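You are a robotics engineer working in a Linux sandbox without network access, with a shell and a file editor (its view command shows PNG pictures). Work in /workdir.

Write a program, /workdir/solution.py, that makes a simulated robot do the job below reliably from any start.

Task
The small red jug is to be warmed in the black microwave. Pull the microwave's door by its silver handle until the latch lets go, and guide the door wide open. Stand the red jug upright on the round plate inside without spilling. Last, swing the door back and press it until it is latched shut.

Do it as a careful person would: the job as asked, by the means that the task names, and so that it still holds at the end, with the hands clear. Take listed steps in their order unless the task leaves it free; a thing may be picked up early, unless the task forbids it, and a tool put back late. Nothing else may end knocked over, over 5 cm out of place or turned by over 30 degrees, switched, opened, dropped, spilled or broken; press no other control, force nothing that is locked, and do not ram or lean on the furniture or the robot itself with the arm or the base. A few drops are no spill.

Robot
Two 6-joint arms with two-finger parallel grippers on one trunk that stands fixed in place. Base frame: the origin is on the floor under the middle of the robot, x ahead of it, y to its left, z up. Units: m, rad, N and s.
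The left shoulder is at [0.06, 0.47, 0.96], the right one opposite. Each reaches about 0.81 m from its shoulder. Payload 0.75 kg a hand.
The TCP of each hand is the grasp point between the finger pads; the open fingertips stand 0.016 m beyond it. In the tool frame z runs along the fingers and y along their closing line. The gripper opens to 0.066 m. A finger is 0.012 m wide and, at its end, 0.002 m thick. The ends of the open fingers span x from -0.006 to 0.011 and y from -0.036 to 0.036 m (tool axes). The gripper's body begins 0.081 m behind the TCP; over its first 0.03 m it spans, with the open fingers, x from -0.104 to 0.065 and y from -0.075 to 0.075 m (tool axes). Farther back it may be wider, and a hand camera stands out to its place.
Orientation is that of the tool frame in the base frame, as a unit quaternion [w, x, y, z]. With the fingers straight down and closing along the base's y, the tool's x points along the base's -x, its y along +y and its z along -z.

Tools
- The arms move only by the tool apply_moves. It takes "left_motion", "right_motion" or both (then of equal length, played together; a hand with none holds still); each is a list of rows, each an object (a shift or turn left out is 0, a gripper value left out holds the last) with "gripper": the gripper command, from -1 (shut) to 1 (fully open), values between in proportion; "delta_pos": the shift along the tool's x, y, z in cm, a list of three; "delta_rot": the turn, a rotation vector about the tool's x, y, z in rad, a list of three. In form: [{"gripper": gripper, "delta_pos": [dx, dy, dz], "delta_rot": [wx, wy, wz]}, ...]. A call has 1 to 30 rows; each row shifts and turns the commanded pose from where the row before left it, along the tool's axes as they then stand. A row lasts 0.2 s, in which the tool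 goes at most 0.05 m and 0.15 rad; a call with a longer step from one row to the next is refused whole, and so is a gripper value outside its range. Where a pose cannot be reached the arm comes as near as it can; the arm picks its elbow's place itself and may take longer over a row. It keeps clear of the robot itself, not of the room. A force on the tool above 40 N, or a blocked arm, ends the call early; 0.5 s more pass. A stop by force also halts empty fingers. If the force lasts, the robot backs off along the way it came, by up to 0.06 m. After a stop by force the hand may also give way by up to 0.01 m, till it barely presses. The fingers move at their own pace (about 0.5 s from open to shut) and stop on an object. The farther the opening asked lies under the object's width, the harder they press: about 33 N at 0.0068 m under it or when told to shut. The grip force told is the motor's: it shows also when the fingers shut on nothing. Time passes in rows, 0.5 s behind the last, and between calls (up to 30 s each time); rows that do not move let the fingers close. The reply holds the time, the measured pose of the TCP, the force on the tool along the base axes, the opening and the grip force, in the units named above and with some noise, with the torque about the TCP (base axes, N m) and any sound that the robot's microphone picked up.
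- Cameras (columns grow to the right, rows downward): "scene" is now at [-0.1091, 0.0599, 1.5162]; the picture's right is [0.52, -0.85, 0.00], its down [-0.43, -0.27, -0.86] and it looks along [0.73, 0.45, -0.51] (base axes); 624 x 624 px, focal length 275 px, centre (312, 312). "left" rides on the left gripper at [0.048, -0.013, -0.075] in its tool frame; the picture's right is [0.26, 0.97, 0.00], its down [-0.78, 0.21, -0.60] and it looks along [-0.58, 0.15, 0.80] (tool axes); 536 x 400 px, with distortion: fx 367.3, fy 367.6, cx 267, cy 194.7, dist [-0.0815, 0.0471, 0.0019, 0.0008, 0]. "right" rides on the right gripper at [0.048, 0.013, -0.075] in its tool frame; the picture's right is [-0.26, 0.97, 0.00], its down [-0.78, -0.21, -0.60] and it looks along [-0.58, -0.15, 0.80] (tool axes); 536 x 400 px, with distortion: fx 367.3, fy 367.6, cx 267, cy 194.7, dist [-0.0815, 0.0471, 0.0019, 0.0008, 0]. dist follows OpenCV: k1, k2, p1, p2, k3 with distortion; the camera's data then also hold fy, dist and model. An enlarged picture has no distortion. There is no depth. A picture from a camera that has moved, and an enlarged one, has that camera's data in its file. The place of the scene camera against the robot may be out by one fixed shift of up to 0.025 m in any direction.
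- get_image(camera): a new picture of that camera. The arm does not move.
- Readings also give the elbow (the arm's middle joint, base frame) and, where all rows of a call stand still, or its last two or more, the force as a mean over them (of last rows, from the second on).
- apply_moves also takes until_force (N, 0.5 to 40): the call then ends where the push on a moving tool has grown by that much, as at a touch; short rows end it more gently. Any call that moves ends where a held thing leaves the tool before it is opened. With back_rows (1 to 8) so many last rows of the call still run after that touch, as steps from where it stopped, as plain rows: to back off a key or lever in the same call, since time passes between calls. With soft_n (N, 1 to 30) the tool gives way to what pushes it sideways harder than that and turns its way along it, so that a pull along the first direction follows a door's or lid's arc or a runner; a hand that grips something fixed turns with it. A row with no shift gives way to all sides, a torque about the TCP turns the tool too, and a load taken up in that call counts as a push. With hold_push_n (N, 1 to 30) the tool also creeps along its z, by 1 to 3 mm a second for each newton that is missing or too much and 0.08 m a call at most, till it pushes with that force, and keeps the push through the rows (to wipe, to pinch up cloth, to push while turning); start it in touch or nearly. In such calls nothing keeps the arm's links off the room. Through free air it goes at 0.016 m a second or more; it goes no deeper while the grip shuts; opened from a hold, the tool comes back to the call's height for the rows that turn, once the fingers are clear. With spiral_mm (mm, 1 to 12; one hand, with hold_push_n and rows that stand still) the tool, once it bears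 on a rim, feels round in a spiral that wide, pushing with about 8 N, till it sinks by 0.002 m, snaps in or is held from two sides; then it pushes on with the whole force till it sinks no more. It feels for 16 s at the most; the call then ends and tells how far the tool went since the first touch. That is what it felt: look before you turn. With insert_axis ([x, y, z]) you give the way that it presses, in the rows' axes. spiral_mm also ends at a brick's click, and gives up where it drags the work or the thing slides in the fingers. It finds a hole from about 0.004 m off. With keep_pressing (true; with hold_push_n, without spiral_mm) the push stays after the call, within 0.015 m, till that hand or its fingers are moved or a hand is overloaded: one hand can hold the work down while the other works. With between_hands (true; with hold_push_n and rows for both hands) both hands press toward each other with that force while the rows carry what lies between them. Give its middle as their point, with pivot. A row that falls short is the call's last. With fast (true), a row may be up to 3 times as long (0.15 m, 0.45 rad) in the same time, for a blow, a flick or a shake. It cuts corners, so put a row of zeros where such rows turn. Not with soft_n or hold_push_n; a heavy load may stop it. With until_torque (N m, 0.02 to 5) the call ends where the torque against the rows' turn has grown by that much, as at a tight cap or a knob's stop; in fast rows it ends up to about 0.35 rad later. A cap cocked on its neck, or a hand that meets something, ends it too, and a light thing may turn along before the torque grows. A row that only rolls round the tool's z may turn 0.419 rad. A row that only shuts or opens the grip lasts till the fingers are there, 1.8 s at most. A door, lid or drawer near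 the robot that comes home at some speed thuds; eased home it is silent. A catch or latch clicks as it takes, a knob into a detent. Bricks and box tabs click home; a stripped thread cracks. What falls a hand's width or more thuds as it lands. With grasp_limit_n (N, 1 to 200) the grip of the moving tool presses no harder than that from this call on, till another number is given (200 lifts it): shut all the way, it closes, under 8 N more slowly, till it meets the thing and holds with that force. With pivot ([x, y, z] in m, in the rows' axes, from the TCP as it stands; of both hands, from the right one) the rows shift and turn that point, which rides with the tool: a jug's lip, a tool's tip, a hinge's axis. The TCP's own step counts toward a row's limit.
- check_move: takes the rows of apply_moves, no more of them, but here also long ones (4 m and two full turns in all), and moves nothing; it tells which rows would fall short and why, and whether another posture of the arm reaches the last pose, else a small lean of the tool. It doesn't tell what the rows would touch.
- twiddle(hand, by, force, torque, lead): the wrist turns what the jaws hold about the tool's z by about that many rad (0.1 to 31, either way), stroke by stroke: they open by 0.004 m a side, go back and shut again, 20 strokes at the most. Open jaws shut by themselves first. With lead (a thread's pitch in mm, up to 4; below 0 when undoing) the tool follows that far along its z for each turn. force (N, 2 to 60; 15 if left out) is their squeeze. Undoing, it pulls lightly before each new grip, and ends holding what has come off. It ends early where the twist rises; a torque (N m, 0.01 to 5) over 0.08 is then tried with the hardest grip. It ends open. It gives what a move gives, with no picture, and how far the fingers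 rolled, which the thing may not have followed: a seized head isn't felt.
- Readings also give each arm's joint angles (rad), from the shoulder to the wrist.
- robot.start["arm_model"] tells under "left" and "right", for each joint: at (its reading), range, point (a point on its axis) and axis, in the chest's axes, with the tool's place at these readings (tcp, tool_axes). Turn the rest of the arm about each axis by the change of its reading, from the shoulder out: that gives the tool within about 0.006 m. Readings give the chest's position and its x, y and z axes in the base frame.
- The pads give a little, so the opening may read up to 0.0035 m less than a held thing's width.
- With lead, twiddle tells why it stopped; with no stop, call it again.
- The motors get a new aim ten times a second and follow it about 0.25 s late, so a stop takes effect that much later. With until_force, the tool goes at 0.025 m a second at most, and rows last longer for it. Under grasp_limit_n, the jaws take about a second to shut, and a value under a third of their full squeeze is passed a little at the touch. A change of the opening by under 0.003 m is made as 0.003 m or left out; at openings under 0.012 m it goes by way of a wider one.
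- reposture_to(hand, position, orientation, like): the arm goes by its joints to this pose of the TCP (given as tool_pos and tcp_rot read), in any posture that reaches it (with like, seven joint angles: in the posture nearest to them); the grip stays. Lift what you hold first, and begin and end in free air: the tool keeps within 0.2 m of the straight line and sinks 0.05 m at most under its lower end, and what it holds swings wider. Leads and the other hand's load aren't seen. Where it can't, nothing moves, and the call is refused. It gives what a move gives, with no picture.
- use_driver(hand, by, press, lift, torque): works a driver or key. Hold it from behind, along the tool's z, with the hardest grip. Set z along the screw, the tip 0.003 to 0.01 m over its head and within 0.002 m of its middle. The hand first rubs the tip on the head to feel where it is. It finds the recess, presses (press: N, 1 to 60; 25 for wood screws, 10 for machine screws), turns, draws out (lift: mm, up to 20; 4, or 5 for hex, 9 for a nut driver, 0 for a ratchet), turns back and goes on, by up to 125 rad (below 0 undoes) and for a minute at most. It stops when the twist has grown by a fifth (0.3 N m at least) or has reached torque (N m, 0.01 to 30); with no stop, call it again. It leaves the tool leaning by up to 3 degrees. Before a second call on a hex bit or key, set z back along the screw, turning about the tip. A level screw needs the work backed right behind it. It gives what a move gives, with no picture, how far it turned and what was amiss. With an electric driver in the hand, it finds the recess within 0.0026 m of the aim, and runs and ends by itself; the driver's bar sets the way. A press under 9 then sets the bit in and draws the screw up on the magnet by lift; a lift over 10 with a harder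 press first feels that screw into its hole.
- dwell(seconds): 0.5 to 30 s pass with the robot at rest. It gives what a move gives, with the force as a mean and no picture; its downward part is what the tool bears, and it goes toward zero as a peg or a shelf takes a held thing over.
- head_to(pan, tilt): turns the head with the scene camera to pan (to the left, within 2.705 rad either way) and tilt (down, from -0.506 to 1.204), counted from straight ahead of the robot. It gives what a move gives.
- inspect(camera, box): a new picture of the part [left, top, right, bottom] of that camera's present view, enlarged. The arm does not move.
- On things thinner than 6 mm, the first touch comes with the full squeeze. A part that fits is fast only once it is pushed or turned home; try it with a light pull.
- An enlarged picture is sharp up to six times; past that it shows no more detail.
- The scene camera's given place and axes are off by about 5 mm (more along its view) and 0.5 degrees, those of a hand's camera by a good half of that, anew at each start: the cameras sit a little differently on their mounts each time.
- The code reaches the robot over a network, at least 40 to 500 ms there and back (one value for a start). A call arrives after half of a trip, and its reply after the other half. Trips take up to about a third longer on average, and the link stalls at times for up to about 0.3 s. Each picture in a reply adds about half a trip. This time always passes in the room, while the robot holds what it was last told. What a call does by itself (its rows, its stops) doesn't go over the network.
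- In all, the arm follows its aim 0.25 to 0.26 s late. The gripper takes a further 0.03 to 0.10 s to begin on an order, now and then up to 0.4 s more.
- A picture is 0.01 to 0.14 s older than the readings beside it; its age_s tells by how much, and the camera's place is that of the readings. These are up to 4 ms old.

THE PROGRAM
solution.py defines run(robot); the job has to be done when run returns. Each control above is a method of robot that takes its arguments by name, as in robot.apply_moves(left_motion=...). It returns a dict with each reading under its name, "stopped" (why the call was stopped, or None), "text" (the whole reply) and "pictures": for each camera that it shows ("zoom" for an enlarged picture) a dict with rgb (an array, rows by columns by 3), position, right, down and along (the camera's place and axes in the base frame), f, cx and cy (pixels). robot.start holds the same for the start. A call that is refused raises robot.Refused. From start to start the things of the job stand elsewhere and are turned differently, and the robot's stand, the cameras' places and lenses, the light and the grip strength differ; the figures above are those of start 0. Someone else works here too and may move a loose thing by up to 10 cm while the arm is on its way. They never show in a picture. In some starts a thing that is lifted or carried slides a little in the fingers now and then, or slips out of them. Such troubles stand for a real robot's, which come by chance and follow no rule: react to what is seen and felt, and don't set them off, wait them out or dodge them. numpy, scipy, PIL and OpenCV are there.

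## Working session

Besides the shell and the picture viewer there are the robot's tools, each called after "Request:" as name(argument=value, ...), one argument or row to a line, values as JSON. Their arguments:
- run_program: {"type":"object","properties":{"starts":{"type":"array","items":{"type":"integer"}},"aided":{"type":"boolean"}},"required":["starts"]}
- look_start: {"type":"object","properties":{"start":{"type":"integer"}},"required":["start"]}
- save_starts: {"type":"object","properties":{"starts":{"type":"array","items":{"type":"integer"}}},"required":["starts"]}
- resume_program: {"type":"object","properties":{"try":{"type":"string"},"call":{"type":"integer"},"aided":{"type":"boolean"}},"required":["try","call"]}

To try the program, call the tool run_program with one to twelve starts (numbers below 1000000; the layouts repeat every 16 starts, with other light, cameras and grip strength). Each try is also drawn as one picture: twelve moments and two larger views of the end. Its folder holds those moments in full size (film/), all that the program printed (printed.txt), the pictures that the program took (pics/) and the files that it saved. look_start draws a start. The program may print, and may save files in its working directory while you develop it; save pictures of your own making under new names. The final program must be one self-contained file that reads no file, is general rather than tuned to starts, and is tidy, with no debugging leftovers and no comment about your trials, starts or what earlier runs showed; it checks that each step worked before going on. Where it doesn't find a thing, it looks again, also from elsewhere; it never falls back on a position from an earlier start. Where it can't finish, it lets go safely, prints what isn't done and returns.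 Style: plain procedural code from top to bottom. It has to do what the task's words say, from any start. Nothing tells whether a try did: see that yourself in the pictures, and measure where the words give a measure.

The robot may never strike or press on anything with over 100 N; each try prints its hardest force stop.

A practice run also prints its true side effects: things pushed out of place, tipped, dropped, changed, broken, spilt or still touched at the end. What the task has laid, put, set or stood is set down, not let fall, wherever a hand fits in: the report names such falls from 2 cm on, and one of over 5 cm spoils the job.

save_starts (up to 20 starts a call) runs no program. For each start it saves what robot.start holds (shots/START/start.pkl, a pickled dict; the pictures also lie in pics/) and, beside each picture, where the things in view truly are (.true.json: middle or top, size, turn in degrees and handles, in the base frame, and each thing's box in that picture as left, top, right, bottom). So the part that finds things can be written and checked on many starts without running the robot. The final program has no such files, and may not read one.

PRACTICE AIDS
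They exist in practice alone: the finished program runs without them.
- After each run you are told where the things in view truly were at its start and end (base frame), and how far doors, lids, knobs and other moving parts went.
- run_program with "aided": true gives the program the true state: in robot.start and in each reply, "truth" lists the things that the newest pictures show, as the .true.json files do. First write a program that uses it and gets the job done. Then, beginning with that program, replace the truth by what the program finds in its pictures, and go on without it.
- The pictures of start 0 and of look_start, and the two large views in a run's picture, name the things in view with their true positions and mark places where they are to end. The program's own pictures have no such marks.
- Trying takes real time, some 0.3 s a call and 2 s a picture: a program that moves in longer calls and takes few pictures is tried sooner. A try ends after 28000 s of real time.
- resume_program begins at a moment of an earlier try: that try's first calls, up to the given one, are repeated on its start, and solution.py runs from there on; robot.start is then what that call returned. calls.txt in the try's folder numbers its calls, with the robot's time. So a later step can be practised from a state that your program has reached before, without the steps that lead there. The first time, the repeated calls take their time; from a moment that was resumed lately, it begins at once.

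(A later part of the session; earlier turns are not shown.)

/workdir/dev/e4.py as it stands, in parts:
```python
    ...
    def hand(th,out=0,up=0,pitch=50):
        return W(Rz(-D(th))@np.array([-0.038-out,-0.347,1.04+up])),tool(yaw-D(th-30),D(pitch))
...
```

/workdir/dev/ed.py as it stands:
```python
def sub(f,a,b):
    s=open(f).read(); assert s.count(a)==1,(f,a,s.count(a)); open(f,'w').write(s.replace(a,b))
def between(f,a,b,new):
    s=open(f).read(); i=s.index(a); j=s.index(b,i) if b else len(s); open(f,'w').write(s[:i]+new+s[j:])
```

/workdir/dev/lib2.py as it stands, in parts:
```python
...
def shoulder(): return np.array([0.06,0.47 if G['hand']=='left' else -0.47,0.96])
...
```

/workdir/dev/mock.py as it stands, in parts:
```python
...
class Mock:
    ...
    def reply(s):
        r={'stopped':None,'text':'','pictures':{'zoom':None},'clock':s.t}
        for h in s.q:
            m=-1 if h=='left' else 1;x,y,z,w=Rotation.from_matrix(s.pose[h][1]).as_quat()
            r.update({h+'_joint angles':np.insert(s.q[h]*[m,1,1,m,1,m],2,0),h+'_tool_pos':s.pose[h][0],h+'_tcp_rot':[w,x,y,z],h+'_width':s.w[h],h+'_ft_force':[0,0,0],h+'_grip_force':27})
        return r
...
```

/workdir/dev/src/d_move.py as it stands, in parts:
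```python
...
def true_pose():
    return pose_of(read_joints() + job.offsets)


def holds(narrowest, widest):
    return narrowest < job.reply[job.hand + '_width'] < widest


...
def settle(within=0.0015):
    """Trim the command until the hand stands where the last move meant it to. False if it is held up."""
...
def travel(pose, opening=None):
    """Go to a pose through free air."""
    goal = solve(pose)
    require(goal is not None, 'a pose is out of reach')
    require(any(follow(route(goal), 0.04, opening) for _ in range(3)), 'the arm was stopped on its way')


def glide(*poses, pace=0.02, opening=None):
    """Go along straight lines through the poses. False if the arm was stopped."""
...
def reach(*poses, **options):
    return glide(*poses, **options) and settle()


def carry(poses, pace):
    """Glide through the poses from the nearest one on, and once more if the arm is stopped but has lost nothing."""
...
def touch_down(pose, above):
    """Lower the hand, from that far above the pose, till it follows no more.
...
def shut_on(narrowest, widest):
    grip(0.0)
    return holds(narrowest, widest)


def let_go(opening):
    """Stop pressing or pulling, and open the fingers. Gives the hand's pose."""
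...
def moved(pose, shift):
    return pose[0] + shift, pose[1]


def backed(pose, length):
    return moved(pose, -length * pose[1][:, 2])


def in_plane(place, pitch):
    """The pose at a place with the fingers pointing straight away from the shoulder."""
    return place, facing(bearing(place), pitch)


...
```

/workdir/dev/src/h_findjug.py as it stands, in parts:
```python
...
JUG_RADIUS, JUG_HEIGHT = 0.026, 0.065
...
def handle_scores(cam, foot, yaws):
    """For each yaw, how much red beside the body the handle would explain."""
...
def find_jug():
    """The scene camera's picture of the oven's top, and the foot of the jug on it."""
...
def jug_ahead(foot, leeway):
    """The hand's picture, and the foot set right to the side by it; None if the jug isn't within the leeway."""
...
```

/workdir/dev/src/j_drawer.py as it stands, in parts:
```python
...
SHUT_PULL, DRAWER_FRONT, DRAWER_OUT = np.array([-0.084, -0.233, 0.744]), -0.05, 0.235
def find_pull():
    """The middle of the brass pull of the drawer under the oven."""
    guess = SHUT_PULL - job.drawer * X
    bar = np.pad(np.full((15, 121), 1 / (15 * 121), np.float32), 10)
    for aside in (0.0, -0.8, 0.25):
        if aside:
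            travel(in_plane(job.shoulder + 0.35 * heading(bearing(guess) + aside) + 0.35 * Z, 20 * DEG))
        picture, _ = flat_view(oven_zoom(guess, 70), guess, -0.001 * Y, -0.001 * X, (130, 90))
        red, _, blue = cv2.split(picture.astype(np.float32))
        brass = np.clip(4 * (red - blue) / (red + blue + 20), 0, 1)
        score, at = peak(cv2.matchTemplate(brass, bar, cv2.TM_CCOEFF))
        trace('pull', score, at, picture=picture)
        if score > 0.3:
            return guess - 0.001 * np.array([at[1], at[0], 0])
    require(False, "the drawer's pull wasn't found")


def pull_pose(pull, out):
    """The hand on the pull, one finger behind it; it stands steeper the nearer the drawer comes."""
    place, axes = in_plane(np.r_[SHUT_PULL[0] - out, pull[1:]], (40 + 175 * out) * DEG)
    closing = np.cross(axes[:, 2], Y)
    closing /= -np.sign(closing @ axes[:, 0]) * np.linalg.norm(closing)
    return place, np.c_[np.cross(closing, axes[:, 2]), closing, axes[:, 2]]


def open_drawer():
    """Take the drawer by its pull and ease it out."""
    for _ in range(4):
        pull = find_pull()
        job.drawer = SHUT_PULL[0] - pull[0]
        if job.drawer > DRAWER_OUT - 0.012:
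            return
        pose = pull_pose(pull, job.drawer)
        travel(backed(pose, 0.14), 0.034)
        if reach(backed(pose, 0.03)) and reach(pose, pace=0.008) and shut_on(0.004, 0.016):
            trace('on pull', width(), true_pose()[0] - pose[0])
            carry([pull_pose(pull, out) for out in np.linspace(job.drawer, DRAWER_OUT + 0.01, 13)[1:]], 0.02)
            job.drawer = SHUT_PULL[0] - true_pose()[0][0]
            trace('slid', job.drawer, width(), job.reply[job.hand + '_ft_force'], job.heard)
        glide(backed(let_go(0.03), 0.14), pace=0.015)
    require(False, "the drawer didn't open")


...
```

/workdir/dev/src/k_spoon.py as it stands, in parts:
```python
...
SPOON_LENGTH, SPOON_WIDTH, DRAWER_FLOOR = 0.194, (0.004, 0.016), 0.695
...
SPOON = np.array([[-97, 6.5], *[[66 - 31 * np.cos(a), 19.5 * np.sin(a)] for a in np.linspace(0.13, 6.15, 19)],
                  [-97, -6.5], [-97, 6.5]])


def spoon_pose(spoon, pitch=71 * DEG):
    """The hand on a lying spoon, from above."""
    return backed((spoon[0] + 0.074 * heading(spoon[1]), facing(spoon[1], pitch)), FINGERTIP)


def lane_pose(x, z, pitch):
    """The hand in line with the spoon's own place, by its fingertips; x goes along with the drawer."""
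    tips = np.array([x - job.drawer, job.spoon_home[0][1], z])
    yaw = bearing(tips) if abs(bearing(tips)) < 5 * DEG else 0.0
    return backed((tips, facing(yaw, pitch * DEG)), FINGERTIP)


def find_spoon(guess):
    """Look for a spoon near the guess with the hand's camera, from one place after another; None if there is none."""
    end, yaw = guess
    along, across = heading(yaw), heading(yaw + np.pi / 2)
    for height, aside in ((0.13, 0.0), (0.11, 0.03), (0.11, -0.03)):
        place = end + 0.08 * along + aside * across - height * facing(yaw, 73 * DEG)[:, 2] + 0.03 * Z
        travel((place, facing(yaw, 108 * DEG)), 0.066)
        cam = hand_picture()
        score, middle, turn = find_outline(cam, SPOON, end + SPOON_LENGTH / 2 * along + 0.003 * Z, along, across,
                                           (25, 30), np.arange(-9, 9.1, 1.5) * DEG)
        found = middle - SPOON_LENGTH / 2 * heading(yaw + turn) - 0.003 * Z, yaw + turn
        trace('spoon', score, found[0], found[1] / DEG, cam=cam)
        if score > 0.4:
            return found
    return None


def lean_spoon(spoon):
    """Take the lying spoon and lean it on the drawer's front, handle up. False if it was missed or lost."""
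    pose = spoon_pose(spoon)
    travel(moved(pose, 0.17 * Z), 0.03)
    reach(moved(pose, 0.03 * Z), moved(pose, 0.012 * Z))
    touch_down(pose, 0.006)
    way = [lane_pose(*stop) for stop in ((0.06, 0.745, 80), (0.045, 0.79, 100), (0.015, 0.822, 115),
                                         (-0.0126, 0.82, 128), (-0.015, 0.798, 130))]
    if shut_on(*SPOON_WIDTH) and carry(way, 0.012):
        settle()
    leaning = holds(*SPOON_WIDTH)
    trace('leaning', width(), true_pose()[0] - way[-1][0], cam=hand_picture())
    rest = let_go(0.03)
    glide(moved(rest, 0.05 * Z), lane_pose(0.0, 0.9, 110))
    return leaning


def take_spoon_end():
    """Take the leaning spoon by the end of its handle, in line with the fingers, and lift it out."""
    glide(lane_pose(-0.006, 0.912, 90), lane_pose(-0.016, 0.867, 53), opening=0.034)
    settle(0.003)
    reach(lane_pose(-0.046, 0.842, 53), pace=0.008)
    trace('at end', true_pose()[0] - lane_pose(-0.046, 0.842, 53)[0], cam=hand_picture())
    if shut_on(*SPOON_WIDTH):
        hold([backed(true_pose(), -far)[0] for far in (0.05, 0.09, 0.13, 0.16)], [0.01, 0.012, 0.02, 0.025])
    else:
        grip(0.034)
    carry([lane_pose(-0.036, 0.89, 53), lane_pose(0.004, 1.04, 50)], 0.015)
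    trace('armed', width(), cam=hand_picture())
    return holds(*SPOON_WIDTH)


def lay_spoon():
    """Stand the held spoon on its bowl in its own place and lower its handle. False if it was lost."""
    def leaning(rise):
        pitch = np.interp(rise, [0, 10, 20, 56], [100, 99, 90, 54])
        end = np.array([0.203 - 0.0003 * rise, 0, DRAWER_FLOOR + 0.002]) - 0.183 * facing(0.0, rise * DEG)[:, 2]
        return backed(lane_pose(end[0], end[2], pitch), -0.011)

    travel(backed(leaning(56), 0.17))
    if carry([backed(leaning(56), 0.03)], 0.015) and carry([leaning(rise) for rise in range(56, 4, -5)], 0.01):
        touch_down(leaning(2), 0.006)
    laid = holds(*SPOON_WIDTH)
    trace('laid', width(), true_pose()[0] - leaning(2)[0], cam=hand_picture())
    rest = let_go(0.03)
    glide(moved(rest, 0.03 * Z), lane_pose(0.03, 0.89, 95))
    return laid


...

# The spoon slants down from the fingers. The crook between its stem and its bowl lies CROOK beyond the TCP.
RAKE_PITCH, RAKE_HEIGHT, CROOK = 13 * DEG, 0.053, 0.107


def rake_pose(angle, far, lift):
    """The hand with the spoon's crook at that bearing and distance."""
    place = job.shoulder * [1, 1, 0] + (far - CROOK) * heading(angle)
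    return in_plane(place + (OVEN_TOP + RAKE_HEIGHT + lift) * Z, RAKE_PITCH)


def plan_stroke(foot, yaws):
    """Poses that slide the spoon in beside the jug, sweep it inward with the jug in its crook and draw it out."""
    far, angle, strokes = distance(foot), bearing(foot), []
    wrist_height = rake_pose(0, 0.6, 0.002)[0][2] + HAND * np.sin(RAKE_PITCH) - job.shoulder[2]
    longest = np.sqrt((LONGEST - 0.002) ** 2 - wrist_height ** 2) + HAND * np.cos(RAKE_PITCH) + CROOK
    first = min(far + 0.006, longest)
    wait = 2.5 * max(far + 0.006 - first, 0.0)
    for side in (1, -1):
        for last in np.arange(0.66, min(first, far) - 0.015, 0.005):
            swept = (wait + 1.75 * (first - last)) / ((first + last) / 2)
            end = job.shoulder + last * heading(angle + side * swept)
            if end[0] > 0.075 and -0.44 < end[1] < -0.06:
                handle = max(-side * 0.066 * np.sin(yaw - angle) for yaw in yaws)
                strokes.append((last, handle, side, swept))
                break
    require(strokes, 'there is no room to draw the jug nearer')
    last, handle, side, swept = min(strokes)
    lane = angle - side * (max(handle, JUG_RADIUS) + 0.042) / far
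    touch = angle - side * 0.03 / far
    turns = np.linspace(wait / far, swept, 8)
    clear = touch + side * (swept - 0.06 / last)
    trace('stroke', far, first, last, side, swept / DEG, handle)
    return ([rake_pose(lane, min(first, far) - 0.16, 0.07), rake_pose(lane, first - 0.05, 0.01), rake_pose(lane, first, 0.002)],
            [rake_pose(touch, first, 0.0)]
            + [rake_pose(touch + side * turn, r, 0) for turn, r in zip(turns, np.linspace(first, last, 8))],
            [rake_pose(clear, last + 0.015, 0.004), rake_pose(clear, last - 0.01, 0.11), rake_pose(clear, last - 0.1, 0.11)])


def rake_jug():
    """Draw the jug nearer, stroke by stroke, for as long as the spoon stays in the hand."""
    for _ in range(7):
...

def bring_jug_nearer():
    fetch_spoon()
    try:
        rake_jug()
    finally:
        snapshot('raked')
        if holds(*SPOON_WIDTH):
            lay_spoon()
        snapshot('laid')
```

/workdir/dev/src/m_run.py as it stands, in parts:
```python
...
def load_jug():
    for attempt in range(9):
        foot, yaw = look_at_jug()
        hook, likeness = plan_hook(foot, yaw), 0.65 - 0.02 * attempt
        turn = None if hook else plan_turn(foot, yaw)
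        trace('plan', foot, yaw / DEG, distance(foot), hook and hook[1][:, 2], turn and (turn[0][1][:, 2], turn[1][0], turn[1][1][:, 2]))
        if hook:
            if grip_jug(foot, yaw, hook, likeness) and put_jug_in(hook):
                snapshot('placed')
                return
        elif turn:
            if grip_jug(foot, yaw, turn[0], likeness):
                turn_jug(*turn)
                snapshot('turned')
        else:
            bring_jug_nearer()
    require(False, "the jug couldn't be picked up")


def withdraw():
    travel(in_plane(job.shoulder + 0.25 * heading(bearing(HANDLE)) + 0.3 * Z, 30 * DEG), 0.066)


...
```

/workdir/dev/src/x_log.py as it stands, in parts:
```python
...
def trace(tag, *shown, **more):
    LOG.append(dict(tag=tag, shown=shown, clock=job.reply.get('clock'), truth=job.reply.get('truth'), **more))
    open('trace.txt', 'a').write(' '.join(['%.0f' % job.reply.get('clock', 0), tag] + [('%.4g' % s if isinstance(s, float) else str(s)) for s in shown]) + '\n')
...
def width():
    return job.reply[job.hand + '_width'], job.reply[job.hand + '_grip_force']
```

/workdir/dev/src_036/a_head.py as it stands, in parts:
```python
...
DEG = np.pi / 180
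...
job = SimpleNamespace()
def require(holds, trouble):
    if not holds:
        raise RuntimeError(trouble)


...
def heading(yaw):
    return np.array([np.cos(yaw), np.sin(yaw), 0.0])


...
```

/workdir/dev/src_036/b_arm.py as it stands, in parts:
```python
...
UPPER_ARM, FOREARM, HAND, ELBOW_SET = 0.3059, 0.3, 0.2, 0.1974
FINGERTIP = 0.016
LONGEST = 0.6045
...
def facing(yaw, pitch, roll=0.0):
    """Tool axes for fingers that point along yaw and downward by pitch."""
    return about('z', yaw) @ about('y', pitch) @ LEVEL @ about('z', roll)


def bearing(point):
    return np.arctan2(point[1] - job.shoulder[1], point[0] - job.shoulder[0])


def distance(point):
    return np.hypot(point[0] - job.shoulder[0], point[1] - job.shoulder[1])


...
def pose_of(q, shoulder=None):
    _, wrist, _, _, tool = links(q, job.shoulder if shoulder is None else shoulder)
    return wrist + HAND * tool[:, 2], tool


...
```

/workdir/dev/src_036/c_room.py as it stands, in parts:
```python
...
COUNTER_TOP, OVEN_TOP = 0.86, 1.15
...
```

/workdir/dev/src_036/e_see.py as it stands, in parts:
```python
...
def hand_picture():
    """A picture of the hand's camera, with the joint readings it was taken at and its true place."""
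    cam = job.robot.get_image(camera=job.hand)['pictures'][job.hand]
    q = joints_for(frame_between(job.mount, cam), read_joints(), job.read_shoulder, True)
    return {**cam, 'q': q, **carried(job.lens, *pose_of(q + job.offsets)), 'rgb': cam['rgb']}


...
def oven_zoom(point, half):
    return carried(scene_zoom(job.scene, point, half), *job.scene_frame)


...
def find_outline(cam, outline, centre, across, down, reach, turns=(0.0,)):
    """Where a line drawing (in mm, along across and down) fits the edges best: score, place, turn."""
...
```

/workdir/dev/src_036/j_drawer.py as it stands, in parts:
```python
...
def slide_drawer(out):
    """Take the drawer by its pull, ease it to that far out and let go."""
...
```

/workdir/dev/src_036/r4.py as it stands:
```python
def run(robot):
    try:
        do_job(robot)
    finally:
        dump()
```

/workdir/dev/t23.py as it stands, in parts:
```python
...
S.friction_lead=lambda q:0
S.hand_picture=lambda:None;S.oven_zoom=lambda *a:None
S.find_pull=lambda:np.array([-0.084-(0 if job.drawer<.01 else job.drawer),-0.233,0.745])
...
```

```bash
cd /workdir/dev; cp -r src src_040; cat ed.py
cd src; PYTHONPATH=.. python3 - <<'E'
from ed import *
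# drawer
between('j_drawer.py','def open_drawer():',None,'''def slide_drawer(hand_at, goal):
    """Take the hand along the drawer's run in short legs, yielding up or down; where it sticks, slowly or with a run-up."""
    sink = 0.003
    for out in np.linspace(job.drawer, goal, int(abs(goal - job.drawer) / 0.035) + 2)[1:]:
        if not any(glide(moved(hand_at(out), -sink * Z), pace=pace) for pace in (0.01, 0.004, 0.02, 0.02, 0.02)):
            return False
        trace('leg', out, sink, true_pose()[0] - hand_at(out)[0], job.reply[job.hand + '_ft_force'])
        sink = np.clip(sink - job.reply[job.hand + '_ft_force'][2] / 10000, -0.002, 0.008)
    return True


def open_drawer():
    """Take the drawer by its pull and ease it out."""
    for attempt in range(5):
        pull = find_pull()
        job.drawer = SHUT_PULL[0] - pull[0]
        if job.drawer > DRAWER_OUT - 0.012:
            return
        require(attempt < 4, "the drawer didn't open")
        pose = pull_pose(pull, job.drawer)
        travel(backed(pose, 0.14), 0.034)
        if reach(backed(pose, 0.03)) and reach(pose, pace=0.008) and shut_on(0.004, 0.016):
            trace('on pull', width(), true_pose()[0] - pose[0])
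            slide_drawer(lambda out: pull_pose(pull, out), DRAWER_OUT + 0.01)
            job.drawer = SHUT_PULL[0] - true_pose()[0][0]
            trace('slid', job.drawer, width(), job.reply[job.hand + '_ft_force'], job.heard)
        glide(backed(let_go(0.03), 0.14), pace=0.015)


def shut_drawer():
    """Push the drawer home with the shut fingers, till its catch clicks."""
    def pushing(out):
        return backed(in_plane(np.array([DRAWER_FRONT - out, SHUT_PULL[1], 0.79]), (35 + 170 * out) * DEG), FINGERTIP)

    for pace in (0.005, 0.012, 0.02):
        job.heard, job.drawer = '', SHUT_PULL[0] - find_pull()[0]
        if job.drawer < 0.002:
            return
        travel(backed(pushing(job.drawer + 0.025), 0.12), 0.0)
        reach(pushing(job.drawer + 0.025))
        if slide_drawer(pushing, min(job.drawer, 0.01)):
            for out in np.arange(0.0, -0.031, -pace):
                free = glide(pushing(out), pace=pace)
                trace('pushed', out, true_pose()[0] - pushing(0)[0], job.reply[job.hand + '_ft_force'], job.heard)
                if 'click' in job.heard or not free:
                    break
        job.drawer = max(pushing(0)[0][0] - true_pose()[0][0], 0.0)
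        glide(pushing(job.drawer + 0.02), backed(pushing(job.drawer + 0.02), 0.12))
        if 'click' in job.heard:
            return
    require(SHUT_PULL[0] - find_pull()[0] < 0.002, "the drawer didn't click shut")
''')
f='k_spoon.py'
between(f,'def spoon_pose(','def lane_pose(','')
sub(f,'''                  [-97, -6.5], [-97, 6.5]])
''','''                  [-97, -6.5], [-97, 6.5]])
# How the hand's camera sees the bowl of a spoon that is held in line with the fingers.
HELD_BOWL = np.array([[18.5 * np.sin(a), 8.5 * np.cos(a)] for a in np.linspace(0, 2 * np.pi, 19)])
''')
sub(f,'np.arange(-9, 9.1, 1.5) * DEG','np.arange(-15, 15.1, 1.5) * DEG')
sub(f,'if score > 0.4:','if score > 0.3:')
between(f,'def lean_spoon(','def take_spoon_end(','''def lean_spoon(spoon):
    """Take the lying spoon and lean it on the drawer's front, handle up. False if it was missed or lost."""
    end, yaw = spoon
    grip_at = max(0.074, 0.073 - job.drawer - end[0])
    pose = backed((end + grip_at * heading(yaw), facing(yaw, 71 * DEG)), FINGERTIP)
    travel(moved(pose, 0.17 * Z), 0.03)
    reach(moved(pose, 0.03 * Z), moved(pose, 0.012 * Z))
    touch_down(pose, 0.006)
    way = [spoon_pose(x, z, rise, SPOON_LENGTH - grip_at, 71 + rise) for x, z, rise in
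           ((0.179, 0.726, 9), (0.15, 0.732, 29), (0.101, 0.739, 44), (0.053, 0.719, 57), (0.047, 0.69, 59))]
    if shut_on(*SPOON_WIDTH) and carry(way, 0.012):
        settle()
    leaning = holds(*SPOON_WIDTH)
    trace('leaning', width(), true_pose()[0] - way[-1][0], cam=hand_picture())
    rest = let_go(0.03)
    glide(moved(rest, 0.05 * Z), lane_pose(0.0, 0.9, 110))
    return leaning


''')
sub(f,'def find_spoon(guess):','''def spoon_pose(x, z, rise, length, pitch):
    """The fingertips on a spoon that rises from its bowl's tip at x and z, that length from the tip."""
    return lane_pose(x - length * np.cos(rise * DEG), z + length * np.sin(rise * DEG), pitch)


def find_spoon(guess):''')
sub(f,'''    carry([lane_pose(-0.036, 0.89, 53), lane_pose(0.004, 1.04, 50)], 0.015)
    trace('armed', width(), cam=hand_picture())
    return holds(*SPOON_WIDTH)
''','''    carry([lane_pose(-0.036, 0.89, 53), lane_pose(0.004, 1.04, 50)], 0.015)
    return holds(*SPOON_WIDTH)


def spoon_in_line():
    """Hold the spoon up before the sideboard and see whether it still sticks out straight."""
    travel(lane_pose(0.004, 1.04, 50))
    cam = hand_picture()
    score, at, _ = find_outline({**job.lens, 'rgb': cam['rgb']}, HELD_BOWL, np.array([0.007, 0.0, 0.149]),
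                                Y, facing(0.0, 81 * DEG)[:, 2] * [0, 0, 0] + [0.987, 0.0, 0.16], (10, 15))
    trace('armed', width(), score, at, cam=cam)
    return holds(*SPOON_WIDTH) and score > 0.25
'''.replace('facing(0.0, 81 * DEG)[:, 2] * [0, 0, 0] + [0.987, 0.0, 0.16]','X + 0.16 * Z'))
between(f,'def lay_spoon(','    laid = holds','''def lay_spoon():
    """Stand the held spoon on its bowl in its own place and lower its handle, even if it hangs. False if it was lost."""
    def leaning(rise):
        x = np.interp(rise, [0, 30, 45, 60, 72, 85], [0.203, 0.188, 0.16, 0.13, 0.13, 0.14])
        z = DRAWER_FLOOR + np.interp(rise, [45, 65], [0.002, 0.01])
        pitch = np.interp(rise, [0, 10, 20, 56, 85], [100, 99, 90, 54, 83])
        return backed(spoon_pose(x, z, rise, 0.183, pitch), -0.011)

    travel(moved(leaning(85), 0.19 * Z))
    if carry([moved(leaning(85), 0.02 * Z)], 0.015) and carry([leaning(rise) for rise in range(85, 4, -5)], 0.01):
        touch_down(leaning(2), 0.006)
''')
between(f,'# The spoon slants down from the fingers.','def bring_jug_nearer','''# The spoon slants down from the fingers. The crook between its stem and its bowl lies CROOK beyond the TCP.
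CROOK, WITHIN_REACH = 0.107, 0.69
SAFE_TOP = np.array([0.075, -0.46]), np.array([0.33, -0.06])


def plan_stroke(foot, yaws):
    """Poses that slide the spoon in beside the jug, sweep it inward with the jug in its crook and draw it out.

    The sweep goes only sideways till a far jug has slid into the crook. A flatter hand reaches farther.
    """
    far, angle, strokes = distance(foot), bearing(foot), []
    pitch, height = (np.interp(far, [0.82, 0.85], ends) for ends in (np.radians([13, 9]), [0.053, 0.057]))
    wrist_height = OVEN_TOP + height + 0.002 + HAND * np.sin(pitch) - job.shoulder[2]
    longest = np.sqrt((LONGEST - 0.002) ** 2 - wrist_height ** 2) + HAND * np.cos(pitch) + CROOK
    first = min(far + 0.006, longest)

    def rake(towards, out, lift):
        return in_plane(job.shoulder * [1, 1, 0] + (out - CROOK) * heading(towards) + (OVEN_TOP + height + lift) * Z, pitch)

    for side in (1, -1):
        handle = max(-side * 0.066 * np.sin(yaws - angle))
        # A handle that points to the robot on the spoon's side rolls the jug outward.
        rolled = max(-side * 0.022 * np.sin(yaws - angle) * (np.cos(yaws - angle) < 0.1))
        short = max(far + max(rolled, 0.0) + 0.006 - longest, 0.0)
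        arcs = np.arange(0.0, 0.4, 0.005)
        gains = np.maximum(arcs - 2.5 * short, 0.0) / 1.75
        angles = angle + side * arcs / (far - gains / 2)
        spots = job.shoulder[:2] + (far - gains)[:, None] * np.c_[np.cos(angles), np.sin(angles)]
        safe = np.all((spots > np.minimum(SAFE_TOP[0], spots[0] - 0.001)) & (spots < np.maximum(SAFE_TOP[1], spots[0] + 0.001)), axis=1)
        count = np.argmin(np.r_[safe & (first - gains > 0.657), False])
        if count > 5 and short < 0.05:
            strokes.append((short > 0.035, round(-gains[count - 1], 2), handle, side, short, angles[:count], first - gains[:count]))
    require(strokes, 'the spoon has no room or reach to draw the jug nearer')
    *_, handle, side, short, angles, outs = min(strokes)
    lane = angle - side * (max(handle, JUG_RADIUS) + 0.042) / far
    angles = angles - side * (0.03 + min(short, 0.015)) / far
    clear, last = angles[-1] - side * 0.06 / outs[-1], outs[-1]
    trace('stroke', far, first, last, side, (angles[-1] - angles[0]) / DEG, handle, short)
    return ([rake(lane, first - 0.17, 0.07), rake(lane, first - 0.17, 0.015), rake(lane, first - 0.05, 0.01), rake(lane, first, 0.002)],
            [rake(towards, out, 0.0) for towards, out in zip(angles, outs)],
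            [rake(clear, min(last + 0.015, first), 0.004), rake(clear, min(last - 0.01, 0.74), 0.11), rake(clear, 0.56, 0.11)])


def rake_jug():
    """Draw the jug nearer, stroke by stroke, for as long as the spoon sits well in the hand."""
    for _ in range(5):
        if not spoon_in_line():
            return
        cam, foot = find_jug()
        if distance(foot) < WITHIN_REACH:
            return
        yaws = np.arange(0, 360, 6) * DEG
        scores = handle_scores(cam, foot, yaws)
        way_in, sweep, way_back = plan_stroke(foot, yaws[scores > scores.max() - 0.15])
        travel(way_in[0])
        glide(way_in[1], pace=0.015)
        settle(0.003)
        if holds(*SPOON_WIDTH) and jug_ahead(foot, 0.012)[1] is not None and glide(*way_in[2:], pace=0.015):
            settle(0.002)
            trace('lane', width(), true_pose()[0] - way_in[-1][0], cam=oven_zoom(foot, 60))
            swept = carry(sweep, 0.008)
            trace('swept', width(), true_pose()[0] - sweep[-1][0], cam=oven_zoom(foot, 100))
            carry(way_back if swept else [moved(backed(pose_of(job.q), 0.05), 0.02 * Z), way_back[-1]], 0.015)
        else:
            carry(way_in[::-1], 0.015)


''')
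sub('m_run.py',"30 * DEG), 0.066)","30 * DEG))")
E
cd /workdir; ./b.sh r4.py; cd dev; sed -i 's/S.hand_picture=lambda:None/S.hand_picture=lambda:{"rgb":0};job.lens={}/' t23.py; python3 t23.py A 0.232 -0.387 234 | cut -c1-130
```

```text
def sub(f,a,b):
    s=open(f).read(); assert s.count(a)==1,(f,a,s.count(a)); open(f,'w').write(s.replace(a,b))
def between(f,a,b,new):
    s=open(f).read(); i=s.index(a); j=s.index(b,i) if b else len(s); open(f,'w').write(s[:i]+new+s[j:])
look_at_jug  n= 25 clear 0.079 (0.96) wrist  0.84.. 1.03 roll 0.00 span 0.565 end [ 0.004 -0.321  1.24 ]
   plan [ 0.232 -0.387  1.15 ] 234.0 0.8373601375752252 None None
open_drawer  n= 83 clear 0.036 (0.16) wrist -0.48.. 0.84 roll 0.00 span 0.565 end [-0.19  -0.216  0.835]
open_drawer  n= 12 clear 0.025 (0.92) wrist -0.53..-0.48 roll 0.00 span 0.325 end [-0.107 -0.229  0.764]
open_drawer  n=  5 clear 0.002 (0.80) wrist -0.53..-0.51 roll 0.00 span 0.352 end [-0.084 -0.233  0.745]
slide_drawer n=  5 clear 0.002 (0.00) wrist -0.51..-0.43 roll 0.00 span 0.352 end [-0.119 -0.233  0.742]
slide_drawer n=  5 clear 0.037 (0.00) wrist -0.43..-0.34 roll 0.00 span 0.330 end [-0.154 -0.233  0.742]
slide_drawer n=  5 clear 0.072 (0.00) wrist -0.34..-0.24 roll 0.00 span 0.309 end [-0.189 -0.233  0.742]
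slide_drawer n=  5 clear 0.080 (0.80) wrist -0.24..-0.13 roll 0.00 span 0.290 end [-0.224 -0.233  0.742]
slide_drawer n=  5 clear 0.052 (0.80) wrist -0.13..-0.03 roll 0.00 span 0.274 end [-0.259 -0.233  0.742]
slide_drawer n=  5 clear 0.025 (0.80) wrist -0.03.. 0.07 roll 0.00 span 0.258 end [-0.294 -0.233  0.742]
slide_drawer n=  5 clear -0.001 (0.80) wrist  0.07.. 0.16 roll 0.00 span 0.245 end [-0.329 -0.233  0.742]
open_drawer  n= 16 clear -0.001 (0.00) wrist  0.16.. 0.78 roll 0.00 span 0.245 end [-0.345 -0.228  0.881]
find_spoon   n= 61 clear 0.019 (0.98) wrist  0.78.. 1.32 roll 0.08 span 0.453 end [-0.203 -0.27   0.849]
lean_spoon   n= 29 clear 0.019 (0.03) wrist  0.62.. 1.32 roll 0.16 span 0.453 end [-0.176 -0.25   0.88 ]
lean_spoon   n= 18 clear 0.050 (0.94) wrist  0.17.. 0.62 roll 0.58 span 0.362 end [-0.176 -0.25   0.722]
lean_spoon   n=  3 clear 0.050 (0.67) wrist  0.14.. 0.17 roll 0.67 span 0.350 end [-0.176 -0.25   0.71 ]
lean_spoon   n= 32 clear 0.028 (0.91) wrist  0.14.. 1.57 roll 0.67 span 0.461 end [-0.25  -0.25   0.805]
lean_spoon   n= 16 clear 0.029 (0.06) wrist  1.47.. 1.65 roll 0.14 span 0.464 end [-0.24  -0.25   0.915]
take_spoon_end n= 27 clear 0.050 (0.96) wrist  0.32.. 1.47 roll 1.16 span 0.437 end [-0.271 -0.25   0.88 ]
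take_spoon_end n=  5 clear 0.025 (0.80) wrist  0.31.. 0.33 roll 1.53 span 0.220 end [-0.301 -0.25   0.855]
take_spoon_end n= 22 clear -0.091 (0.09) wrist  0.33.. 0.81 roll 1.53 span 0.326 end [-0.251 -0.25   1.052]
   stroke 0.8373601375752252 0.8346857519258508 0.6956341197373135 1 23.878392683493857 0.06596841545594859 0.030663857468023914
rake_jug     n= 51 clear 0.031 (0.71) wrist  0.37.. 0.99 roll 0.41 span 0.505 end [-0.061 -0.376  1.275]
rake_jug     n=  7 clear 0.016 (0.86) wrist  0.18.. 0.37 roll 0.00 span 0.505 end [-0.061 -0.376  1.22 ]
rake_jug     n= 20 clear -0.009 (0.45) wrist  0.18.. 0.57 roll 0.00 span 0.602 end [ 0.095 -0.445  1.207]
rake_jug     n= 71 clear -0.051 (0.31) wrist  0.16.. 0.57 roll 0.00 span 0.602 end [ 0.015 -0.106  1.205]
rake_jug     n= 31 clear 0.001 (0.00) wrist  0.16.. 0.54 roll 0.00 span 0.548 end [-0.119 -0.156  1.315]
spoon_in_line n= 35 clear 0.037 (0.29) wrist  0.48.. 0.88 roll 0.41 span 0.469 end [-0.251 -0.25   1.052]
lay_spoon    n= 45 clear 0.049 (0.98) wrist  0.81.. 1.62 roll 0.41 span 0.542 end [-0.122 -0.25   1.082]
lay_spoon    n= 18 clear -0.087 (0.94) wrist  1.07.. 1.62 roll 0.03 span 0.542 end [-0.122 -0.25   0.912]
lay_spoon    n= 47 clear 0.017 (0.04) wrist  0.23.. 1.07 roll 1.20 span 0.462 end [-0.226 -0.25   0.718]
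lay_spoon    n= 22 clear 0.040 (0.27) wrist  0.73.. 1.19 roll 0.06 span 0.414 end [-0.214 -0.25   0.906]
look_at_jug  n= 20 clear 0.065 (0.90) wrist  0.73.. 1.19 roll 0.02 span 0.503 end [-0.06  -0.189  1.24 ]
look_at_jug  n= 41 clear 0.060 (0.46) wrist  0.73.. 1.28 roll 0.90 span 0.548 end [-0.067 -0.094  1.25 ]
   plan [ 0.09 -0.2   1.15] 234.0 0.6636663318264684 [ 0.792 -0.495 -0.358] None
grip_jug     n= 13 clear 0.000 (0.92) wrist  0.98.. 1.28 roll 0.93 span 0.551 end [ 0.009 -0.15   1.227]
grip_jug     n=  8 clear -0.021 (0.88) wrist  0.93.. 0.98 roll 0.93 span 0.572 end [ 0.057 -0.179  1.205]
grip_jug     n=  6 clear -0.038 (0.83) wrist  0.92.. 0.94 roll 0.86 span 0.593 end [ 0.096 -0.204  1.187]
put_jug_in   n=  6 clear -0.040 (0.00) wrist  0.94.. 0.99 roll 0.78 span 0.595 end [ 0.078 -0.203  1.217]
put_jug_in   n= 49 clear -0.010 (0.06) wrist -0.36.. 0.99 roll 0.75 span 0.594 end [-0.075 -0.195  0.983]
put_jug_in   n= 29 clear 0.019 (0.83) wrist -0.36.. 0.11 roll 0.00 span 0.560 end [ 0.169 -0.194  0.963]
put_jug_in   n=  3 clear 0.005 (0.67) wrist  0.07.. 0.11 roll 0.00 span 0.560 end [ 0.169 -0.194  0.949]
put_jug_in   n= 10 clear 0.005 (0.00) wrist -0.13.. 0.07 roll 0.00 span 0.559 end [ 0.094 -0.19   0.963]
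put_jug_in   n= 22 clear 0.023 (0.00) wrist -0.36..-0.13 roll 0.00 span 0.486 end [-0.075 -0.195  0.983]
find_spoon   n= 69 clear 0.019 (0.99) wrist -0.36.. 1.31 roll 0.07 span 0.452 end [-0.203 -0.25   0.849]
shut_drawer  n= 35 clear 0.019 (0.00) wrist  0.93.. 1.31 roll 0.07 span 0.449 end [-0.341 -0.226  0.924]
shut_drawer  n= 14 clear 0.045 (0.93) wrist  0.40.. 0.93 roll 0.00 span 0.266 end [-0.322 -0.232  0.806]
slide_drawer n=  7 clear 0.045 (0.00) wrist  0.20.. 0.40 roll 0.00 span 0.252 end [-0.266 -0.232  0.802]
slide_drawer n=  5 clear 0.073 (0.00) wrist  0.09.. 0.20 roll 0.00 span 0.264 end [-0.234 -0.231  0.802]
slide_drawer n=  5 clear 0.095 (0.00) wrist -0.03.. 0.09 roll 0.00 span 0.277 end [-0.202 -0.231  0.801]
slide_drawer n=  5 clear 0.097 (0.80) wrist -0.14..-0.03 roll 0.00 span 0.291 end [-0.17  -0.231  0.8  ]
slide_drawer n=  5 clear 0.064 (0.80) wrist -0.25..-0.14 roll 0.00 span 0.308 end [-0.138 -0.231  0.799]
slide_drawer n=  5 clear 0.031 (0.80) wrist -0.36..-0.25 roll 0.00 span 0.327 end [-0.105 -0.231  0.798]
slide_drawer n=  5 clear -0.002 (0.80) wrist -0.46..-0.36 roll 0.00 span 0.348 end [-0.073 -0.231  0.797]
shut_drawer  n=  3 clear -0.012 (0.67) wrist -0.48..-0.46 roll 0.00 span 0.354 end [-0.063 -0.231  0.799]
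shut_drawer  n= 15 clear -0.012 (0.00) wrist -0.48..-0.34 roll 0.00 span 0.354 end [-0.175 -0.216  0.874]
take_handle  n=152 clear 0.017 (0.99) wrist -0.34.. 1.86 roll 0.67 span 0.543 end [-0.367  0.078  1.075]
take_handle  n=  6 clear -0.007 (0.83) wrist  1.70.. 1.86 roll 0.68 span 0.444 end [-0.345  0.05   1.04 ]
shut_door    n= 60 clear -0.034 (0.28) wrist  0.57.. 1.70 roll 0.81 span 0.474 end [-0.08 -0.34  1.04]
shut_door    n=  9 clear 0.025 (0.78) wrist  0.91.. 1.03 roll 0.71 span 0.518 end [-0.038 -0.347  1.04 ]
leave_handle n=  7 clear -0.004 (0.00) wrist  1.03.. 1.13 roll 0.70 span 0.518 end [-0.075 -0.36   1.079]
withdraw     n= 47 clear 0.019 (0.00) wrist  1.06.. 1.13 roll 0.70 span 0.516 end [-0.337 -0.238  1.26 ]
220.59999999999766 84
```

```bash
cd /workdir/dev/src; sed -i 's/short > 0.035/short > 0.028/' k_spoon.py; sed -i 's/for attempt in range(9):/for attempt in range(8):/' m_run.py; cd /workdir; ./b.sh r4.py; python3 -c "import solution"
```

```text
(no output)
```

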